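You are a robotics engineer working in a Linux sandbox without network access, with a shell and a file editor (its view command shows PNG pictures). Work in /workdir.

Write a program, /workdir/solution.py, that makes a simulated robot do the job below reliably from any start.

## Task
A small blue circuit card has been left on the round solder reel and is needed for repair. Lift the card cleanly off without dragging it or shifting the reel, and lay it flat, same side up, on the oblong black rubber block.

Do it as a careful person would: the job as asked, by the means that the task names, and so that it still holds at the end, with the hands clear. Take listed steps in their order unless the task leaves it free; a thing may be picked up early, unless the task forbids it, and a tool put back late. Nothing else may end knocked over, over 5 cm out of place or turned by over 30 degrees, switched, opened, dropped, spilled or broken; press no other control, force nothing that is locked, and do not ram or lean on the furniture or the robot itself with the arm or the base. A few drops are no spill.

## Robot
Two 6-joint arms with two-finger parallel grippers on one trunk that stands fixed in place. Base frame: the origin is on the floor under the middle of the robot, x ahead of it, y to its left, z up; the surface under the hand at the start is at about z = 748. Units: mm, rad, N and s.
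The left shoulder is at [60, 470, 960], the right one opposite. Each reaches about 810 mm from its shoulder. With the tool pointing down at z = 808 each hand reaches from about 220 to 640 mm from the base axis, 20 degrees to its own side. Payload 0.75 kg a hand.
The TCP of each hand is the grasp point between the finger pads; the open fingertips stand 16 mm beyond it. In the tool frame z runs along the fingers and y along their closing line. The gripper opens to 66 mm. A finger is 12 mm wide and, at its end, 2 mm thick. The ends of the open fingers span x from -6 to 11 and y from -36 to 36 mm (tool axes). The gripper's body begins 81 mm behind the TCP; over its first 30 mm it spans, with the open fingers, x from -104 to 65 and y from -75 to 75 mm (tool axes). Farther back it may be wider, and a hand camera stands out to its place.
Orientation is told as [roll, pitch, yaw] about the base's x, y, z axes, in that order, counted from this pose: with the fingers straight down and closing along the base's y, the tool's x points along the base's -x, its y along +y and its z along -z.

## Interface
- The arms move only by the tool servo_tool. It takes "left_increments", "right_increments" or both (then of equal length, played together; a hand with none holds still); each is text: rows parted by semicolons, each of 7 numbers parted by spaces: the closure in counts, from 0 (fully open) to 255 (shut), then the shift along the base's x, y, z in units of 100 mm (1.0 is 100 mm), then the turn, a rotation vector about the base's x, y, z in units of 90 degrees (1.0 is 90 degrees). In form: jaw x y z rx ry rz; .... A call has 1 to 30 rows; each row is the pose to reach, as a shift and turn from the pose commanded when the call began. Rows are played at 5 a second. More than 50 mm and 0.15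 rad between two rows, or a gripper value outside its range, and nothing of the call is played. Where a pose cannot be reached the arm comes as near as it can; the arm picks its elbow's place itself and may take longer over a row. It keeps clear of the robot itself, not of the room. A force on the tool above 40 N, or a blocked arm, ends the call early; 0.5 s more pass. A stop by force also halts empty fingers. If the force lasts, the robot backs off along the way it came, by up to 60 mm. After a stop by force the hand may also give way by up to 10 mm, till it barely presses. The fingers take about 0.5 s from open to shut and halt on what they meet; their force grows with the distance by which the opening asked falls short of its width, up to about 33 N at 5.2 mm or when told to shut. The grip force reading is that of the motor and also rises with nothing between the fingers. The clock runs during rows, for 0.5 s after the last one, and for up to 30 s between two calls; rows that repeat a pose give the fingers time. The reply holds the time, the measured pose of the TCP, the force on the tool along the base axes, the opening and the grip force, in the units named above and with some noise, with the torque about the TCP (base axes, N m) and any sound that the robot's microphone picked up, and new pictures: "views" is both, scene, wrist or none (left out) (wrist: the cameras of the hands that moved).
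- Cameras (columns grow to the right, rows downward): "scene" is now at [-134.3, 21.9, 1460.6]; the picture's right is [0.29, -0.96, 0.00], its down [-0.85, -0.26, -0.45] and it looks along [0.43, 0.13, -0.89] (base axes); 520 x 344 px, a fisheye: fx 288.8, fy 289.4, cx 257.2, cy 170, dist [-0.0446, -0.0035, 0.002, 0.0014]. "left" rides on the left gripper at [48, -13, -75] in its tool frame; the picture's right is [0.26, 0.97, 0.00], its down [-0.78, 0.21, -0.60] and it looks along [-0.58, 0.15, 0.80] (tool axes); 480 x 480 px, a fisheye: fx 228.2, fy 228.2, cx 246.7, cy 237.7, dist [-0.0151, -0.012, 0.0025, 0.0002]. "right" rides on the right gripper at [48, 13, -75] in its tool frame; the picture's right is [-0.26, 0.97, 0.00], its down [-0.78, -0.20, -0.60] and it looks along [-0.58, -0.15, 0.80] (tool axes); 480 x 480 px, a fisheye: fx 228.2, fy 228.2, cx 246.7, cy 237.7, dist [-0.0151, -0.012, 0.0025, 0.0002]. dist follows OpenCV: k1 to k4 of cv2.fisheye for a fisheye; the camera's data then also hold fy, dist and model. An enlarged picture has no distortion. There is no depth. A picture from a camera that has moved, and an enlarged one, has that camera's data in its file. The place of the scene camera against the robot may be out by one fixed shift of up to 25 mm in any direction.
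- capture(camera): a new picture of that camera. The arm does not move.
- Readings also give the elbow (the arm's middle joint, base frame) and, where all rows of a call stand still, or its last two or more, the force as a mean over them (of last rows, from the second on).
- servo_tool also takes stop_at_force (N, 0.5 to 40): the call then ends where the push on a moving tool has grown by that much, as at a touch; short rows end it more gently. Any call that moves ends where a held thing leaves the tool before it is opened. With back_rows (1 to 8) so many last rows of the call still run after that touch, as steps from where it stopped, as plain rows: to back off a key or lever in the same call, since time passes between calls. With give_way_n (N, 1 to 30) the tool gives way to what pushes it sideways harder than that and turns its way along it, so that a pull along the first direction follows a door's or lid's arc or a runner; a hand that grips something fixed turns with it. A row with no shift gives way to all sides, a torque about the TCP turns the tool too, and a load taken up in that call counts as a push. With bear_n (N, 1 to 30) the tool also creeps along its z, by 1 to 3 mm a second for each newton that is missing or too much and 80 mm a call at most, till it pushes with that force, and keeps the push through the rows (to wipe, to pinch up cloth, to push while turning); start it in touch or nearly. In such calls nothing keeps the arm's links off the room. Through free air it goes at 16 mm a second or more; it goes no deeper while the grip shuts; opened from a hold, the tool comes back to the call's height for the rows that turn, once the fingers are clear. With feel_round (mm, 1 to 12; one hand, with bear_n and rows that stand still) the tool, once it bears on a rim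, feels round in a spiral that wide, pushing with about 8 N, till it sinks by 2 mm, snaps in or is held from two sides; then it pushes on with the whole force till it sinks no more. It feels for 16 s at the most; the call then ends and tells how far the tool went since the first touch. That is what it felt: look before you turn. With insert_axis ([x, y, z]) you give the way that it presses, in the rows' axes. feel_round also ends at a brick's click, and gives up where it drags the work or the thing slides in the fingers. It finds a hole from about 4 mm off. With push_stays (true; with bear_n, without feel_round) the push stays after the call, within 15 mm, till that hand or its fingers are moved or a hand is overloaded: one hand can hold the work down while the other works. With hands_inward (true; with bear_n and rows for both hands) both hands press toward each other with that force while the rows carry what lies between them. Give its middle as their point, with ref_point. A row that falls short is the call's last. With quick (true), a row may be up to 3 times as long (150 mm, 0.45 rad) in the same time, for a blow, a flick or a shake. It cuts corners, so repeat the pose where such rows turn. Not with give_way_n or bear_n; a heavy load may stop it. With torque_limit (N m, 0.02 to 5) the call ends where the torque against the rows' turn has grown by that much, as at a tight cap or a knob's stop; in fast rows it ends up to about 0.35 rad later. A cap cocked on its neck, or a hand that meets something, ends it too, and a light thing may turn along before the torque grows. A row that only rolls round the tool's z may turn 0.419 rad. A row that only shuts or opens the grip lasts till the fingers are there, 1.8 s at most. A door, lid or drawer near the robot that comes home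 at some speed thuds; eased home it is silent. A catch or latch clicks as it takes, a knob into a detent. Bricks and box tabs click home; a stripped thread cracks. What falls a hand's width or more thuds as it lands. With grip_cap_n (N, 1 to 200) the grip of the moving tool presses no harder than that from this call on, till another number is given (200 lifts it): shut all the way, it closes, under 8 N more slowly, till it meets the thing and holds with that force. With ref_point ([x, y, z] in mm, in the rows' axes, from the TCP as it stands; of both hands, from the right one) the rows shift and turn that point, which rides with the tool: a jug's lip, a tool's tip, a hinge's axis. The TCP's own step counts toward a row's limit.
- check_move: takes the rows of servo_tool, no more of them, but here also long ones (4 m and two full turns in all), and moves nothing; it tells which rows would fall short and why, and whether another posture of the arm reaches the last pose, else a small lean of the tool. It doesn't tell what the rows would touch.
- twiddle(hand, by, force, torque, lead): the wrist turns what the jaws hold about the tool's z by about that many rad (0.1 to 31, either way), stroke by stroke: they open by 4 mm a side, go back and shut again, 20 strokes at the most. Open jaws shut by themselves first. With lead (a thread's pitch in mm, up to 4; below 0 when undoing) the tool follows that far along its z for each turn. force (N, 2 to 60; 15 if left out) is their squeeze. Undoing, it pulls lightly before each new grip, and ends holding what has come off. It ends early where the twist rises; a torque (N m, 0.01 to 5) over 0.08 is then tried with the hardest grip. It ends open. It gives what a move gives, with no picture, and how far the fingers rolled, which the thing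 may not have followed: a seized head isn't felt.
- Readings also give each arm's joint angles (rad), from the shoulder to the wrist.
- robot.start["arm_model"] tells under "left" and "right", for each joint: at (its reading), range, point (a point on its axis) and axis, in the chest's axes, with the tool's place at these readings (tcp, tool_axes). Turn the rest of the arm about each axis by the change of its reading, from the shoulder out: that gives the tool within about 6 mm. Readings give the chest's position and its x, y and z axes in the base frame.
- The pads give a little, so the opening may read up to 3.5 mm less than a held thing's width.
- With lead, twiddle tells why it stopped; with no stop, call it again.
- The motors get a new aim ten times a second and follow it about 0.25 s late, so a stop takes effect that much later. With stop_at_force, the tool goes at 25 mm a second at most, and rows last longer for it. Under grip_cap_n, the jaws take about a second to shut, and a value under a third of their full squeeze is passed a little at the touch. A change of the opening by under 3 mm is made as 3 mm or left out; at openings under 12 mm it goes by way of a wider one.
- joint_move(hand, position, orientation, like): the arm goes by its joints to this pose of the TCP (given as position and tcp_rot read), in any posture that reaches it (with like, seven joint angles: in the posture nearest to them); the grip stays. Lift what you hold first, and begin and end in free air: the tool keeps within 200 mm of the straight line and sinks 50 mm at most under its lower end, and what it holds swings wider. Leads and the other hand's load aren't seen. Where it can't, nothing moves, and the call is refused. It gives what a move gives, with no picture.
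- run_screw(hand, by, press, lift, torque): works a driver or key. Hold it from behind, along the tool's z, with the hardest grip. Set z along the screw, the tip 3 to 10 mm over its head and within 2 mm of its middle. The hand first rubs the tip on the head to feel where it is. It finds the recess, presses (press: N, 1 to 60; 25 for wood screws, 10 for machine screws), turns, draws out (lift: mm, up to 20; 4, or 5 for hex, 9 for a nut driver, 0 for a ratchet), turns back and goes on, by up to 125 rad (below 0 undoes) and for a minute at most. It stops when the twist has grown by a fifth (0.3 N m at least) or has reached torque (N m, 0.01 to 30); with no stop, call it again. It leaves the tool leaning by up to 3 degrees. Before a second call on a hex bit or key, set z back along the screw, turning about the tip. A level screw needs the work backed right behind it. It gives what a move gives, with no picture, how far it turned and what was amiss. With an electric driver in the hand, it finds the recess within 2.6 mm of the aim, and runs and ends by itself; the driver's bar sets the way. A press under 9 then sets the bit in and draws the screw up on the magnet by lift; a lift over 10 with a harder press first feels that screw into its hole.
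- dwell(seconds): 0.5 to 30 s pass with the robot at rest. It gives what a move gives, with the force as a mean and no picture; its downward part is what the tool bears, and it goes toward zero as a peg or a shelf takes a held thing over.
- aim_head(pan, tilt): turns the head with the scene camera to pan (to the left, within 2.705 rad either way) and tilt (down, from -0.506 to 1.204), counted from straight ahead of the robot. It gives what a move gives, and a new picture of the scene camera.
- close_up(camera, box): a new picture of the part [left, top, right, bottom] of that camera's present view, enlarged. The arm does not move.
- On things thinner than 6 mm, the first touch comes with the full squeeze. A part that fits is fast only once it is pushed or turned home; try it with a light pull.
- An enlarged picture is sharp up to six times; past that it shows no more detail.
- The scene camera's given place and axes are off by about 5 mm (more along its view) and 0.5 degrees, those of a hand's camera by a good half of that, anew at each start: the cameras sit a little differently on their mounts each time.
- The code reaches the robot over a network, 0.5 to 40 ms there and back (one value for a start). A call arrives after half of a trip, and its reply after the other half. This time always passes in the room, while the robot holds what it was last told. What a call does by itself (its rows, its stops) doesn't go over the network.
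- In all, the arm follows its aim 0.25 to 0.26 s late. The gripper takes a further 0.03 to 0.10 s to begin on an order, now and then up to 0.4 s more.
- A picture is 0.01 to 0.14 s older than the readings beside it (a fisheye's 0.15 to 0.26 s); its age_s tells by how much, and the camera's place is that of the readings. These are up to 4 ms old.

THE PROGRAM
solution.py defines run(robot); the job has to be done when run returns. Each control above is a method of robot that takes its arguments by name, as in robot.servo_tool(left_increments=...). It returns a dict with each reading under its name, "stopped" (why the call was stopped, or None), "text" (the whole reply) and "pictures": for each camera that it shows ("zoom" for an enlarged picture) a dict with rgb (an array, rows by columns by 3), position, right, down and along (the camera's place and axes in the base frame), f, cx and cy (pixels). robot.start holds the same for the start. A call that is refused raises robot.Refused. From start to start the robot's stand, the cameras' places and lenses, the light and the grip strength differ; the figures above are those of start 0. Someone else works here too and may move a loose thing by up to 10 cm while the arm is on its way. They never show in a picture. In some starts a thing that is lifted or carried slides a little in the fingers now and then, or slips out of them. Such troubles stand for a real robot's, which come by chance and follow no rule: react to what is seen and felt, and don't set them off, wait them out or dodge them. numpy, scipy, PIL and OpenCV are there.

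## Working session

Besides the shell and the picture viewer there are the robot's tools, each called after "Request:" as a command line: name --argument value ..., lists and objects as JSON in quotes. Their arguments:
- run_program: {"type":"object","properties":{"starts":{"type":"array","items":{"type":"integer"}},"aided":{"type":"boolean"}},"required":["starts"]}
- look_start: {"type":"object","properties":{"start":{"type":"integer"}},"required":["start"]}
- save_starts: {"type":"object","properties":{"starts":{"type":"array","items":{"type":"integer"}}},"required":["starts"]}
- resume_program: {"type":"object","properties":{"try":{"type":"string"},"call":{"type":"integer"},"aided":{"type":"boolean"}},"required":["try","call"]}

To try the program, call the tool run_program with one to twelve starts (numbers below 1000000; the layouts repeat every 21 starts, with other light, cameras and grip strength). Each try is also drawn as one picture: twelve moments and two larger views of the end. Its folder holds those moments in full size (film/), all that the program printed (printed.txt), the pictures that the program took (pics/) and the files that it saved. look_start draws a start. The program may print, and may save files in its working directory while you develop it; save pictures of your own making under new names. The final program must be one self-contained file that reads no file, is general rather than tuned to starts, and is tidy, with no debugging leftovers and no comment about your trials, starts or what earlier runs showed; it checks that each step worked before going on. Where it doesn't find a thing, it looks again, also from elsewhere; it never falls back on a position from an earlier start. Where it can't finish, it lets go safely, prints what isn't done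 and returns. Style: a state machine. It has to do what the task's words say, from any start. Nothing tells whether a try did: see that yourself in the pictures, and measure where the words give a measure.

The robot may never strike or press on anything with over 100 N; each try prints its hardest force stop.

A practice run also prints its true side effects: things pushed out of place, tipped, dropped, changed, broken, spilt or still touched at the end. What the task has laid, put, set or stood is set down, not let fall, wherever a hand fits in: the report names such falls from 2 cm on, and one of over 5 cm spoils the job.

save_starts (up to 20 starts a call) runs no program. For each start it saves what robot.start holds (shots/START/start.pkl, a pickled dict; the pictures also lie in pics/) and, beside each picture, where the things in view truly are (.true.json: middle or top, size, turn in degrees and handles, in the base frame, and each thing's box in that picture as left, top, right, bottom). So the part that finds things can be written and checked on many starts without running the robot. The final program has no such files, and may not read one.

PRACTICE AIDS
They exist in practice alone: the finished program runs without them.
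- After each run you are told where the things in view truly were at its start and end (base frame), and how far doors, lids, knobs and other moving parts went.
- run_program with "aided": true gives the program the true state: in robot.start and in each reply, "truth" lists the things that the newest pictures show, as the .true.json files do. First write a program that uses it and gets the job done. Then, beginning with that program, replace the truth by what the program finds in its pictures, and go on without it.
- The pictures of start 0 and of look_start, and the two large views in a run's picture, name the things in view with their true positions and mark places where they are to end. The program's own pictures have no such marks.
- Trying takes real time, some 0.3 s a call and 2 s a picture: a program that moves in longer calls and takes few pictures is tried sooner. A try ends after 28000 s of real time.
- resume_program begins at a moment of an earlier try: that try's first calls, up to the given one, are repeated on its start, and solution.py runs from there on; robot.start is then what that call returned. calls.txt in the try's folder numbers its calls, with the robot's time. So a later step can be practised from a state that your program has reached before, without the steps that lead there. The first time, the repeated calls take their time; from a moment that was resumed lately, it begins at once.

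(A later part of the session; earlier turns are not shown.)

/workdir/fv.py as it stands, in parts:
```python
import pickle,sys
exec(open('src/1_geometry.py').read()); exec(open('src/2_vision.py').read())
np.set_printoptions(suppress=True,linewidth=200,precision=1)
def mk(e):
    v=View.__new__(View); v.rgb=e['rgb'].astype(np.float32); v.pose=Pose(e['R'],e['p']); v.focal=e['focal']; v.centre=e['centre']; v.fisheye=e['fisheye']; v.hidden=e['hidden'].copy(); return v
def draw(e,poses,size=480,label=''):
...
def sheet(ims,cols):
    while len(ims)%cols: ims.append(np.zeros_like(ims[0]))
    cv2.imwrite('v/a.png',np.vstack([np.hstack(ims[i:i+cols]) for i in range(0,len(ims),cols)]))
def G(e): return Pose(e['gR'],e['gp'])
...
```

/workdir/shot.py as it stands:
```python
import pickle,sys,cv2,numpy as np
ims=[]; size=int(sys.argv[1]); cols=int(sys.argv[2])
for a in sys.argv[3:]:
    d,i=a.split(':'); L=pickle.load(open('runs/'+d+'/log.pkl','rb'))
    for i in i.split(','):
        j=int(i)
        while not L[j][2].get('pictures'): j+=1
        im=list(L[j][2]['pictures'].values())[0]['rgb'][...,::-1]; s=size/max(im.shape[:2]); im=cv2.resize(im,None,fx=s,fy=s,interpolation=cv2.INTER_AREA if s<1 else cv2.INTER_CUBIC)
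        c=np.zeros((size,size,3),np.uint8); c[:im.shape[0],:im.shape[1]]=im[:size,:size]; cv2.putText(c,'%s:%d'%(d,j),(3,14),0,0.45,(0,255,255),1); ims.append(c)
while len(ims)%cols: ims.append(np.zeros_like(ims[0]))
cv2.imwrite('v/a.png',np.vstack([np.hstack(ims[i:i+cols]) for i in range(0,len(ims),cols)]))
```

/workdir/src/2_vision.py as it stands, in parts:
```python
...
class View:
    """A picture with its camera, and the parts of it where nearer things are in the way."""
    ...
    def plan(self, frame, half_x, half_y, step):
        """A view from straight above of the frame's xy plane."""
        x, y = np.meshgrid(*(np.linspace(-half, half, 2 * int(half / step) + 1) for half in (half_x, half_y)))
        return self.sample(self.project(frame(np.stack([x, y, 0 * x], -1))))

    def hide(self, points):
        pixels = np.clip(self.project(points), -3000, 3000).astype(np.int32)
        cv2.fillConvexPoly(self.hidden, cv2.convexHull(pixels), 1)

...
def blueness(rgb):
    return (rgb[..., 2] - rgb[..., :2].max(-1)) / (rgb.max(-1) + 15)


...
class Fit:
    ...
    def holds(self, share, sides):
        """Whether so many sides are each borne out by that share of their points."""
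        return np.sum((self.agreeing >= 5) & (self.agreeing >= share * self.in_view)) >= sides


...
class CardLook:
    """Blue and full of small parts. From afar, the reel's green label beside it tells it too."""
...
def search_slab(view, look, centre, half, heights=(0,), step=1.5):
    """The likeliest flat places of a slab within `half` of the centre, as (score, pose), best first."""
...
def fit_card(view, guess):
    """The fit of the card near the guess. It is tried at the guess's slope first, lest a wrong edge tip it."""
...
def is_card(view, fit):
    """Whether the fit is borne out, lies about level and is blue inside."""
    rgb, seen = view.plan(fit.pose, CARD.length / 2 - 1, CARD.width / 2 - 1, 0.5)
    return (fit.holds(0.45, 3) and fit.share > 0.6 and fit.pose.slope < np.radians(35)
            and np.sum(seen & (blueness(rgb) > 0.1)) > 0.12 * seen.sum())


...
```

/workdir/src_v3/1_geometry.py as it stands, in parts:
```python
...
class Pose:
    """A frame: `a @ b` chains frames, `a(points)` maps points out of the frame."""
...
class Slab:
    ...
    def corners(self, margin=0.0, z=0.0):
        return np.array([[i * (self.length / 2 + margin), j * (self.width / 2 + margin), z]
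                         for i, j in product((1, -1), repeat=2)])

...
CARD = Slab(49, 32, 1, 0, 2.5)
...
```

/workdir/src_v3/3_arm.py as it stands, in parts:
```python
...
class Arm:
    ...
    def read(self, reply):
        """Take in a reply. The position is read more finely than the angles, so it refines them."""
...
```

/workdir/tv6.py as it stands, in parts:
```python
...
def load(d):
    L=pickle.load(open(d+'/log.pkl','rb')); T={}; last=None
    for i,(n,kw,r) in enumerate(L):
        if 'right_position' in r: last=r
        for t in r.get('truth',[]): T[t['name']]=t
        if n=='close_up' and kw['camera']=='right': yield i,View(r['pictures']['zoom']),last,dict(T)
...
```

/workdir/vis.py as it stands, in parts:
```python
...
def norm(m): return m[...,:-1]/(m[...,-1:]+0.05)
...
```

```bash
cd /workdir && python3 - <<'E'
exec(open('fv.py').read())
Gs=pickle.load(open('groups.pkl','rb')); res=pickle.load(open('res2.pkl','rb')); ims=[]
for k in (144,200,615,437,19,294):
    g=Gs[k]; v=mk(g); S=search_slab(v,CardLook(.3),G(g).p,120 if g['kind']=='far' else 50,(-24,-12,0,12,24))
    fs=[fit_card(v,p) for s,p in S]
    print(k,[(round(s,2),round(f.share,2),f.agreeing.astype(int).tolist(),f.in_view.astype(int).tolist(),round(np.degrees(f.pose.slope)),is_card(v,f)) for (s,p),f in zip(S,fs)])
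    ims.append(draw(g,[S[0][1],fs[0].pose,res[k][0] and Pose(*res[k][0])],440))
sheet(ims,3)
E
```

```text
144 [(1.0, np.float64(0.65), [5, 28, 22, 40], [28, 28, 45, 45], 33, np.True_), (0.71, np.float64(0.38), [0, 16, 20, 19], [28, 28, 45, 45], 0, np.False_), (0.58, np.float64(0.16), [6, 3, 4, 7], [16, 28, 45, 33], 1, np.False_)]
200 [(1.38, np.float64(0.68), [22, 27, 8, 43], [28, 28, 45, 45], 8, np.True_), (0.6, np.float64(0.34), [0, 16, 15, 19], [28, 28, 45, 45], 1, np.False_), (0.35, np.float64(0.16), [5, 9, 0, 9], [28, 28, 45, 45], 1, np.False_)]
615 [(0.75, np.float64(0.82), [28, 26, 24, 41], [28, 28, 45, 45], 1, np.False_), (0.33, np.float64(0.07), [1, 0, 9, 0], [28, 28, 45, 45], 0, np.False_), (0.27, np.float64(0.07), [4, 1, 4, 1], [28, 28, 45, 45], 1, np.False_)]
437 [(1.21, np.float64(0.95), [28, 28, 38, 44], [28, 28, 45, 45], 0, np.True_), (0.55, np.float64(0.79), [28, 19, 42, 26], [28, 28, 45, 45], 7, np.True_), (0.49, np.float64(0.11), [4, 2, 6, 4], [28, 28, 45, 45], 2, np.False_)]
19 [(0.8, np.float64(0.5), [0, 24, 32, 2], [28, 26, 45, 16], 0, np.False_), (0.77, np.float64(0.57), [28, 2, 30, 23], [28, 28, 45, 45], 52, np.False_), (0.67, np.float64(0.08), [1, 1, 4, 6], [28, 28, 45, 45], 1, np.False_)]
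294 [(0.68, np.float64(0.34), [16, 28, 3, 2], [28, 28, 45, 45], 3, np.False_), (0.63, np.float64(0.68), [28, 0, 35, 37], [28, 28, 45, 45], 2, np.False_), (0.43, np.float64(0.54), [28, 3, 4, 44], [28, 28, 45, 45], 33, np.False_)]
```

View /workdir/v/a.png

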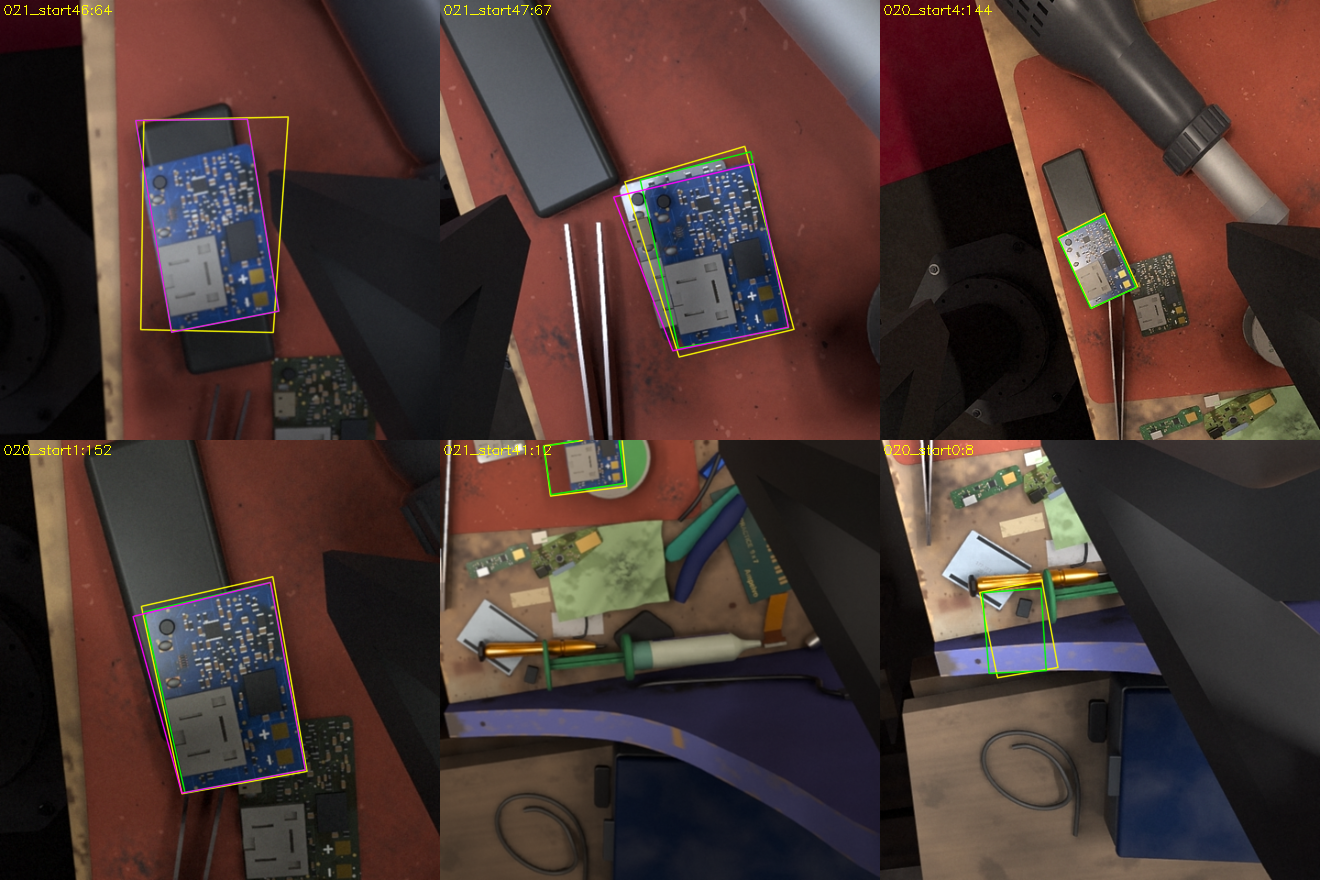

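```bash
cd /workdir && cat > sv.py <<'E'
exec(open('fv.py').read())
import glob,multiprocessing as mp
WORK_AREA=np.array([430.,20,775])
C=[(480,-16),(429,34),(430,-16)]
def one(d):
    L=pickle.load(open(d+'/log.pkl','rb')); n=int(d.split('start')[1])
    r=[r for nm,k,r in L if nm=='close_up' and k['camera']=='scene'][0]
    v=View(r['pictures']['zoom']); c=np.array(C[n%3] if n%21%3==n%3 else C[n%3])
    S=search_slab(v,CardLook(.5),WORK_AREA,220,step=2)
    return d[5:],[(round(s,2),np.round(p.p[:2]).astype(int).tolist()) for s,p in S],v.rgb.shape
if __name__=='__main__':
    with mp.Pool(2) as P:
        for x in P.map(one,[d for p in ('017','018','020','021') for d in sorted(glob.glob('runs/%s_*'%p))]): print(*x)
E
python3 sv.py; python3 shot.py 640 2 021_start41:4 020_start0:4
```

```text
017_start3 [(1.36, [517, -23]), (1.08, [539, -186]), (0.92, [511, -46])] (520, 520, 3)
017_start4 [(0.99, [454, 50]), (0.97, [413, -118]), (0.94, [382, -118])] (520, 520, 3)
017_start6 [(1.18, [506, 2]), (0.88, [559, -16]), (0.88, [464, -167])] (520, 520, 3)
017_start7 [(1.01, [450, 48]), (0.95, [377, -119]), (0.91, [409, -120])] (520, 520, 3)
017_start8 [(1.09, [472, -20]), (0.93, [475, -183]), (0.87, [526, -37])] (520, 520, 3)
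017_start9 [(1.3, [490, -26]), (0.97, [509, -188]), (0.91, [543, -43])] (520, 520, 3)
018_start13 [(1.05, [466, 0]), (0.89, [517, -74]), (0.88, [480, -158])] (520, 520, 3)
018_start14 [(1.05, [432, 44]), (0.98, [360, -121]), (0.96, [392, -121])] (520, 520, 3)
018_start15 [(1.17, [436, -2]), (0.87, [489, -19]), (0.8, [562, 225])] (520, 520, 3)
018_start16 [(1.1, [456, 35]), (0.94, [378, -129]), (0.92, [412, -131])] (520, 520, 3)
018_start17 [(0.98, [501, -92]), (0.85, [559, -109]), (0.83, [506, -38])] (520, 520, 3)
018_start18 [(0.99, [519, -98]), (0.98, [466, -26]), (0.84, [521, -42])] (520, 520, 3)
018_start19 [(0.98, [442, -1]), (0.88, [495, -18]), (0.84, [360, -162])] (520, 520, 3)
018_start20 [(1.07, [422, -33]), (0.87, [477, -49]), (0.77, [481, -97])] (520, 520, 3)
018_start21 [(1.4, [516, -12]), (0.88, [569, -30]), (0.88, [508, -32])] (520, 520, 3)
018_start22 [(0.93, [370, -142]), (0.93, [446, 24]), (0.92, [405, -143])] (520, 520, 3)
018_start23 [(1.04, [446, -30]), (0.88, [500, -46]), (0.78, [508, -72])] (520, 520, 3)
018_start24 [(1.25, [467, -8]), (0.88, [518, -25]), (0.84, [599, 217])] (520, 520, 3)
020_start0 [(0.94, [443, -176]), (0.94, [494, -12]), (0.92, [464, -180])] (520, 520, 3)
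020_start1 [(1.02, [453, 10]), (0.96, [415, -155]), (0.92, [443, -155])] (520, 520, 3)
020_start3 [(1.39, [518, -24]), (1.09, [539, -186]), (0.93, [511, -46])] (520, 520, 3)
020_start4 [(1.0, [454, 50]), (0.97, [413, -118]), (0.95, [382, -118])] (520, 520, 3)
020_start6 [(1.18, [506, 2]), (0.88, [559, -16]), (0.88, [464, -167])] (520, 520, 3)
020_start7 [(1.02, [450, 48]), (0.93, [377, -119]), (0.91, [409, -120])] (520, 520, 3)
021_start40 [(0.95, [448, -12]), (0.93, [464, -178]), (0.92, [417, -172])] (520, 520, 3)
021_start41 [(0.93, [466, -179]), (0.92, [432, -175]), (0.91, [452, -12])] (520, 520, 3)
021_start42 [(1.18, [504, 0]), (0.89, [557, -17]), (0.88, [464, -167])] (520, 520, 3)
021_start43 [(1.39, [448, 46]), (0.88, [501, 27]), (0.87, [409, -120])] (520, 520, 3)
021_start44 [(1.13, [444, -16]), (0.94, [460, -180]), (0.86, [498, -33])] (520, 520, 3)
021_start45 [(1.16, [494, -28]), (0.96, [519, -188]), (0.89, [544, -101])] (520, 520, 3)
021_start46 [(1.26, [464, 42]), (0.89, [422, -126]), (0.87, [391, -125])] (520, 520, 3)
021_start47 [(0.97, [450, -32]), (0.88, [503, -51]), (0.78, [513, -75])] (520, 520, 3)
021_start48 [(1.1, [516, -8]), (0.87, [569, -26]), (0.84, [564, -82])] (520, 520, 3)
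021_start49 [(0.99, [428, 40]), (0.88, [481, 21]), (0.84, [386, -131])] (520, 520, 3)
021_start50 [(1.16, [450, -22]), (0.87, [470, -184]), (0.86, [504, -38])] (520, 520, 3)
021_start51 [(1.33, [480, -14]), (0.9, [533, -31]), (0.86, [403, -173])] (520, 520, 3)
```

View /workdir/v/a.png

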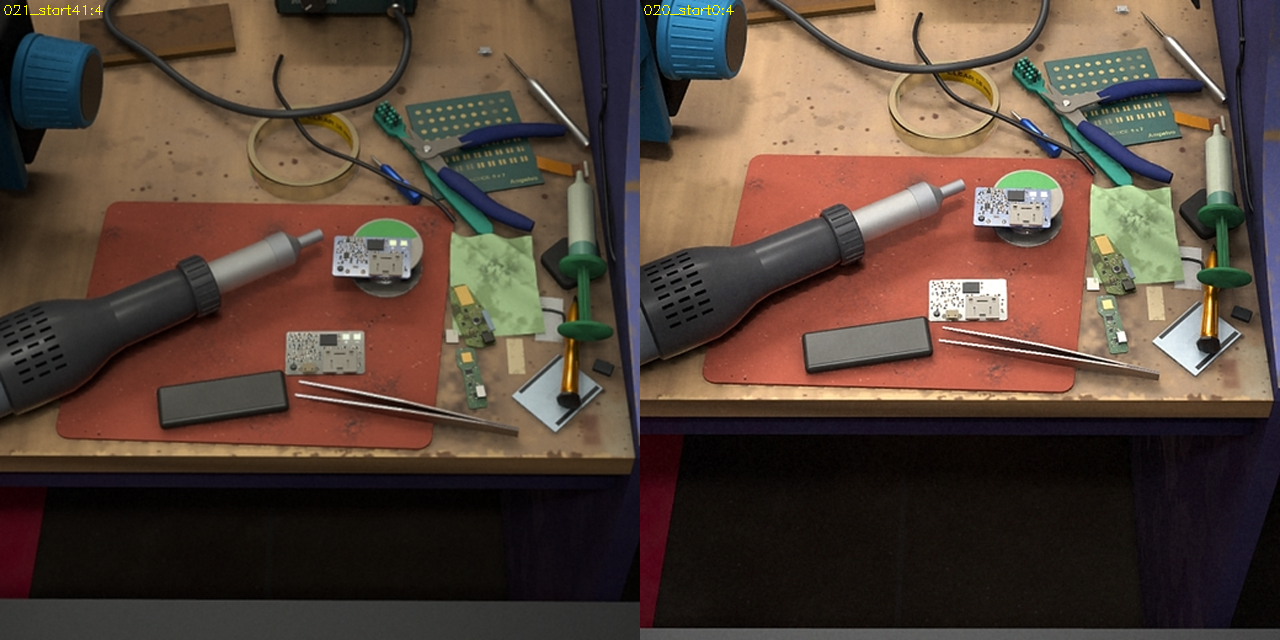

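```bash
cd /workdir && cat > sv.py <<'E'
exec(open('fv.py').read().replace("exec(open('src/2_vision.py').read())","exec(open('src/2_vision.py').read().replace('distinct[:3]','distinct[:7]'))"))
import glob,multiprocessing as mp,time
WORK_AREA=np.array([430.,20,775])
def one(d):
    L=pickle.load(open(d+'/log.pkl','rb')); n=int(d.split('start')[1])
    r=[r for nm,k,r in L if nm=='close_up' and k['camera']=='scene'][0]
    v=View(r['pictures']['zoom']); t=time.time()
    S=search_slab(v,CardLook(.5),WORK_AREA,220,step=2); t=time.time()-t
    o=[(round(s,2),round(float(fit_card(v,p).share),2),np.round(p.p[:2]).astype(int).tolist()) for s,p in S]
    return d[5:],sorted(o,key=lambda x:-x[0]-x[1])[:3],round(t,1)
if __name__=='__main__':
    with mp.Pool(2) as P:
        for x in P.map(one,[d for p in ('017','018','020','021') for d in sorted(glob.glob('runs/%s_*'%p))]): print(*x)
E
python3 sv.py
```

```text
017_start3 [(1.36, 0.75, [517, -23]), (1.08, 0.05, [539, -186]), (0.92, 0.18, [511, -46])] 0.4
017_start4 [(0.99, 0.6, [454, 50]), (0.9, 0.36, [505, -23]), (0.97, 0.12, [413, -118])] 0.4
017_start6 [(1.18, 0.68, [506, 2]), (0.83, 0.55, [556, -72]), (0.84, 0.25, [431, -156])] 0.3
017_start7 [(1.01, 0.55, [450, 48]), (0.95, 0.14, [377, -119]), (0.91, 0.12, [409, -120])] 0.4
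017_start8 [(1.09, 0.58, [472, -20]), (0.86, 0.44, [525, -93]), (0.78, 0.33, [537, -63])] 0.4
017_start9 [(1.3, 0.73, [490, -26]), (0.76, 0.81, [414, 4]), (0.86, 0.21, [483, -47])] 0.4
018_start13 [(1.05, 0.71, [466, 0]), (0.89, 0.49, [517, -74]), (0.88, 0.24, [480, -158])] 0.4
018_start14 [(1.05, 0.77, [432, 44]), (0.98, 0.14, [360, -121]), (0.96, 0.12, [392, -121])] 0.3
018_start15 [(1.17, 0.5, [436, -2]), (0.8, 0.39, [562, 225]), (0.78, 0.25, [499, -44])] 0.4
018_start16 [(1.1, 0.68, [456, 35]), (0.94, 0.13, [378, -129]), (0.92, 0.1, [412, -131])] 0.4
018_start17 [(0.98, 0.55, [501, -92]), (0.81, 0.47, [584, 207]), (0.8, 0.25, [491, -106])] 0.4
018_start18 [(0.98, 0.68, [466, -26]), (0.99, 0.44, [519, -98]), (0.83, 0.32, [577, -116])] 0.4
018_start19 [(0.98, 0.68, [442, -1]), (0.84, 0.42, [493, -75]), (0.78, 0.34, [505, -44])] 0.4
018_start20 [(1.07, 0.54, [422, -33]), (0.71, 0.31, [374, -126]), (0.75, 0.24, [484, -76])] 0.4
018_start21 [(1.4, 0.74, [516, -12]), (0.88, 0.13, [508, -32]), (0.88, 0.04, [569, -30])] 0.4
018_start22 [(0.93, 0.73, [446, 24]), (0.87, 0.49, [496, -50]), (0.92, 0.12, [405, -143])] 0.4
018_start23 [(1.04, 0.76, [446, -30]), (0.78, 0.33, [508, -72]), (0.76, 0.25, [556, -117])] 0.4
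018_start24 [(1.25, 0.76, [467, -8]), (0.84, 0.47, [599, 217]), (0.75, 0.2, [574, -95])] 0.4
020_start0 [(0.94, 0.71, [494, -12]), (0.94, 0.61, [443, -176]), (0.82, 0.34, [636, 222])] 0.4
020_start1 [(1.02, 0.56, [453, 10]), (0.9, 0.49, [503, -63]), (0.86, 0.27, [590, 228])] 0.4
020_start3 [(1.39, 0.77, [518, -24]), (1.09, 0.06, [539, -186]), (0.93, 0.19, [511, -46])] 0.3
020_start4 [(1.0, 0.64, [454, 50]), (0.91, 0.46, [505, -23]), (0.97, 0.16, [413, -118])] 0.4
020_start6 [(1.18, 0.68, [506, 2]), (0.83, 0.57, [556, -72]), (0.84, 0.25, [431, -156])] 0.4
020_start7 [(1.02, 0.6, [450, 48]), (0.93, 0.15, [377, -119]), (0.91, 0.1, [409, -120])] 0.4
021_start40 [(0.95, 0.77, [448, -12]), (0.79, 0.32, [511, -55]), (0.92, 0.12, [417, -172])] 0.4
021_start41 [(0.91, 0.68, [452, -12]), (0.86, 0.53, [503, -85]), (0.85, 0.42, [580, 218])] 0.4
021_start42 [(1.18, 0.66, [504, 0]), (0.86, 0.41, [640, 222]), (0.85, 0.27, [431, -156])] 0.4
021_start43 [(1.39, 0.59, [448, 46]), (0.87, 0.16, [376, -120]), (0.87, 0.09, [409, -120])] 0.4
021_start44 [(1.13, 0.74, [444, -16]), (0.77, 0.39, [510, -57]), (0.76, 0.34, [575, 216])] 0.4
021_start45 [(1.16, 0.72, [494, -28]), (0.89, 0.47, [544, -101]), (0.76, 0.33, [608, -108])] 0.4
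021_start46 [(1.26, 0.8, [464, 42]), (0.85, 0.21, [458, 22]), (0.87, 0.14, [391, -125])] 0.3
021_start47 [(0.97, 0.75, [450, -32]), (0.78, 0.27, [513, -75]), (0.67, 0.31, [400, -128])] 0.4
021_start48 [(1.1, 0.7, [516, -8]), (0.8, 0.59, [432, -172]), (0.84, 0.49, [564, -82])] 0.3
021_start49 [(0.99, 0.79, [428, 40]), (0.79, 0.27, [492, -4]), (0.82, 0.22, [350, -116])] 0.3
021_start50 [(1.16, 0.53, [450, -22]), (0.83, 0.32, [444, -42]), (0.77, 0.32, [516, -64])] 0.3
021_start51 [(1.33, 0.75, [480, -14]), (0.79, 0.24, [541, -57]), (0.8, 0.2, [497, -166])] 0.3
```

```bash
cd /workdir && python3 - <<'E'
import pickle,glob,numpy as np,re
rows=[]
for p in ('017','018','020','021'):
  for d in sorted(glob.glob('runs/%s_*'%p)):
    L=pickle.load(open(d+'/log.pkl','rb'))
    for n,k,r in L:
        if n=='servo_tool' and 'right_increments' in k: rows.append((r['right_joint angles'][3],np.linalg.norm(r['right_force']),r['right_position'][2]))
    tr=open(d+'/trace.txt').read()
    m=re.findall(r'-> RELEASE.* q \[(.*?)\]',tr); l=re.findall(r'-> LIFT.* q \[(.*?)\].*\n.*cornerB in card \[(.*?)\] lean (\S+)',tr)
    if m and p!='020' and float(m[0].split(',')[2])<0.9: print(d[5:],'place q3',m[0].split(',')[2],'grip q3',l[0][0].split(',')[2],l[0][1:],re.findall(r'-> APPROACH.*block (\[.*?\])',tr)[0],re.findall(r'-> RELEASE.*block (\[.*?\])',tr)[0])
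a=np.array(rows)
for lo in np.arange(.55,1.1,.05):
    s=a[(a[:,0]>=lo)&(a[:,0]<lo+.05),1]
    if len(s): print('%.2f'%lo,len(s),np.percentile(s,[50,90,100]).round(0))
E
```

```text
017_start3 place q3  0.65 grip q3  0.9 ('18.9 -0.0 -7.2', '24.2') [375.3  74.2 761.9] [384.5  71.1 768.4]
017_start4 place q3  0.71 grip q3  1.02 ('20.4 -0.0 -4.7', '32.6') [326.8 115.2 761.7] [339.8 116.8 766.1]
017_start6 place q3  0.72 grip q3  0.89 ('19.7 -0.1 -4.4', '24.9') [379.9  73.4 769.5] [384.8  75.3 772.5]
017_start7 place q3  0.74 grip q3  1.06 ('21.0  0.1 -4.7', '32.5') [335.5 127.2 765.0] [340.8 121.4 774.5]
017_start8 place q3  0.8 grip q3  1.06 ('19.6  0.1 -4.4', '18.1') [319.3  71.2 752.7] [336.8  71.3 773.3]
017_start9 place q3  0.69 grip q3  0.89 ('20.9  0.0 -3.0', '23.9') [384.2  70.6 766.0] [390.4  72.4 773.1]
018_start13 place q3  0.87 grip q3  1.12 ('18.6 -0.1 -5.6', '19.0') [315.7  88.5 751.6] [330.9  83.8 772.6]
018_start14 place q3  0.76 grip q3  1.08 ('19.9 -0.0 -5.0', '33.4') [326.0 129.4 762.4] [332.2 121.9 770.3]
018_start15 place q3  0.83 grip q3  1.06 ('18.7 -0.1 -5.8', '19.4') [326.1  72.9 758.1] [337.4  70.0 764.5]
018_start16 place q3  0.87 grip q3  1.15 ('22.2 -0.1 -3.7', '34.1') [333.2 135.4 767.3] [335.5 127.6 776.3]
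018_start17 place q3  0.79 grip q3  1.05 ('17.7  0.0 -5.1', '17.1') [330.4  79.2 759.0] [336.7  73.5 763.5]
018_start18 place q3  0.85 grip q3  1.1 ('20.0 -0.1 -5.7', '19.9') [319.5  78.1 754.5] [331.0  78.3 762.7]
018_start19 place q3  0.81 grip q3  1.06 ('18.0  0.1 -6.7', '17.9') [328.7  69.5 759.8] [338.1  68.9 766.1]
018_start20 place q3  0.82 grip q3  1.05 ('19.5 -0.0 -6.1', '21.1') [327.2  77.0 746.1] [341.6  64.3 765.2]
018_start21 place q3  0.75 grip q3  0.95 ('19.8  0.0 -4.4', '23.3') [377.5  77.0 765.0] [383.9  76.6 770.6]
018_start22 place q3  0.84 grip q3  1.1 ('20.0 -0.0 -5.8', '32.0') [337.9 120.5 770.9] [344.9 115.1 781.9]
018_start23 place q3  0.78 grip q3  1.06 ('18.7 -0.0 -4.9', '19.4') [333.8  81.3 767.8] [335.9  72.2 776.2]
018_start24 place q3  0.69 grip q3  0.89 ('20.0  0.1 -5.7', '24.8') [378.1  74.6 758.7] [387.0  71.3 764.6]
021_start40 place q3  0.82 grip q3  1.05 ('19.1  0.0 -5.5', '18.1') [330.1  74.7 760.7] [338.8  74.0 765.4]
021_start41 place q3  0.69 grip q3  1.06 ('18.1 -0.1 -4.4', '20.4') [337.3  76.4 747.3] [345.9  63.2 757.5]
021_start42 place q3  0.6 grip q3  0.86 ('18.7  0.1 -4.1', '20.0') [365.6  80.0 752.8] [382.8  80.0 775.8]
021_start43 place q3  0.77 grip q3  1.09 ('23.6  0.3 -5.5', '34.7') [339.0 120.3 773.8] [347.2 115.6 786.7]
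021_start45 place q3  0.7 grip q3  0.91 ('20.0 -0.1 -4.1', '24.6') [381.0  73.9 753.2] [389.5  70.8 758.2]
021_start46 place q3  0.64 grip q3  0.97 ('20.9  0.1 -4.7', '30.9') [323.7 117.7 749.7] [337.4 119.8 756.4]
021_start48 place q3  0.54 grip q3  0.81 ('20.0  0.1 -5.9', '21.8') [370.1  74.7 742.9] [386.4  72.5 763.9]
021_start49 place q3  0.8 grip q3  1.07 ('22.4  0.1 -5.5', '33.7') [334.6 123.2 765.5] [337.5 117.8 771.9]
021_start50 place q3  0.89 grip q3  1.11 ('18.2 -0.1 -5.6', '19.4') [332.9  69.4 764.1] [341.7  68.7 771.4]
021_start51 place q3  0.69 grip q3  0.91 ('19.2  0.0 -4.4', '23.8') [384.0  71.1 766.2] [391.4  72.6 774.2]
0.55 4 [19. 21. 21.]
0.60 12 [17. 28. 33.]
0.65 44 [13. 24. 31.]
0.70 57 [15. 23. 32.]
0.75 113 [15. 23. 30.]
0.80 105 [10. 20. 26.]
0.85 115 [10. 19. 23.]
0.90 114 [10. 21. 25.]
0.95 148 [10. 19. 26.]
1.00 158 [ 8. 16. 22.]
1.05 246 [ 8. 17. 23.]
```

```bash
cd /workdir && cat > ob.py <<'E'
exec(open('fv.py').read())
import multiprocessing as mp
Gs=[g for g in pickle.load(open('groups.pkl','rb')) if g['kind']=='far' or g['st'][1]=='measure']
def one(k):
    g=Gs[k]; v=mk(g); out=[]
    if not g['old']: return out
    c=Pose(*g['old'])
    def blue(p):
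        rgb,seen=v.plan(p,23.5,15,.5); return round(float(np.sum(seen&(blueness(rgb)>.1))/max(seen.sum(),1)),2)
    out.append(('card',blue(c),g['run'],g['i']))
    v.hide(c(CARD.corners(1)))
    for s,p in search_slab(v,CardLook(0),c.p*[1,1,0]+[0,0,755],110,(-12,0,12)):
        f=fit_card(v,p)
        if f.share>.55 and f.holds(.45,3) and f.in_view.sum()>100: out.append(('other',blue(f.pose),g['run'],g['i'],round(float(f.share),2),round(np.degrees(f.pose.slope)),round(s,2)))
    return out
if __name__=='__main__':
    with mp.Pool(2) as P: R=[x for o in P.map(one,range(len(Gs))) for x in o]
    print(sorted([x for x in R if x[0]=='card'],key=lambda x:x[1])[:14])
    o=sorted([x for x in R if x[0]=='other'],key=lambda x:-x[1]); print(len(o),o[:10])
E
time python3 ob.py
```

```text
[('card', 0.0, '020_start0', 8), ('card', 0.11, '020_start4', 144), ('card', 0.13, '021_start41', 25), ('card', 0.13, '020_start4', 47), ('card', 0.13, '020_start4', 79), ('card', 0.16, '020_start4', 49), ('card', 0.2, '020_start4', 81), ('card', 0.21, '020_start4', 150), ('card', 0.22, '020_start4', 51), ('card', 0.23, '020_start1', 150), ('card', 0.23, '020_start1', 190), ('card', 0.23, '020_start1', 230), ('card', 0.23, '020_start4', 83), ('card', 0.24, '020_start1', 270)]
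57 [('other', 0.98, '021_start50', 6, 0.6, 55, 0.76), ('other', 0.97, '020_start7', 8, 0.57, 43, 0.71), ('other', 0.95, '021_start50', 8, 0.56, 42, 0.7), ('other', 0.56, '021_start41', 14, 0.79, 2, 0.63), ('other', 0.44, '021_start41', 14, 0.84, 3, 1.12), ('other', 0.01, '021_start47', 8, 0.95, 2, 1.06), ('other', 0.0, '021_start40', 6, 0.77, 1, 0.72), ('other', 0.0, '021_start40', 8, 0.79, 1, 0.69), ('other', 0.0, '021_start43', 6, 0.88, 6, 0.68), ('other', 0.0, '021_start43', 8, 0.76, 7, 0.6)]
real	1m12.556s
user	2m19.227s
sys	0m0.792s
```

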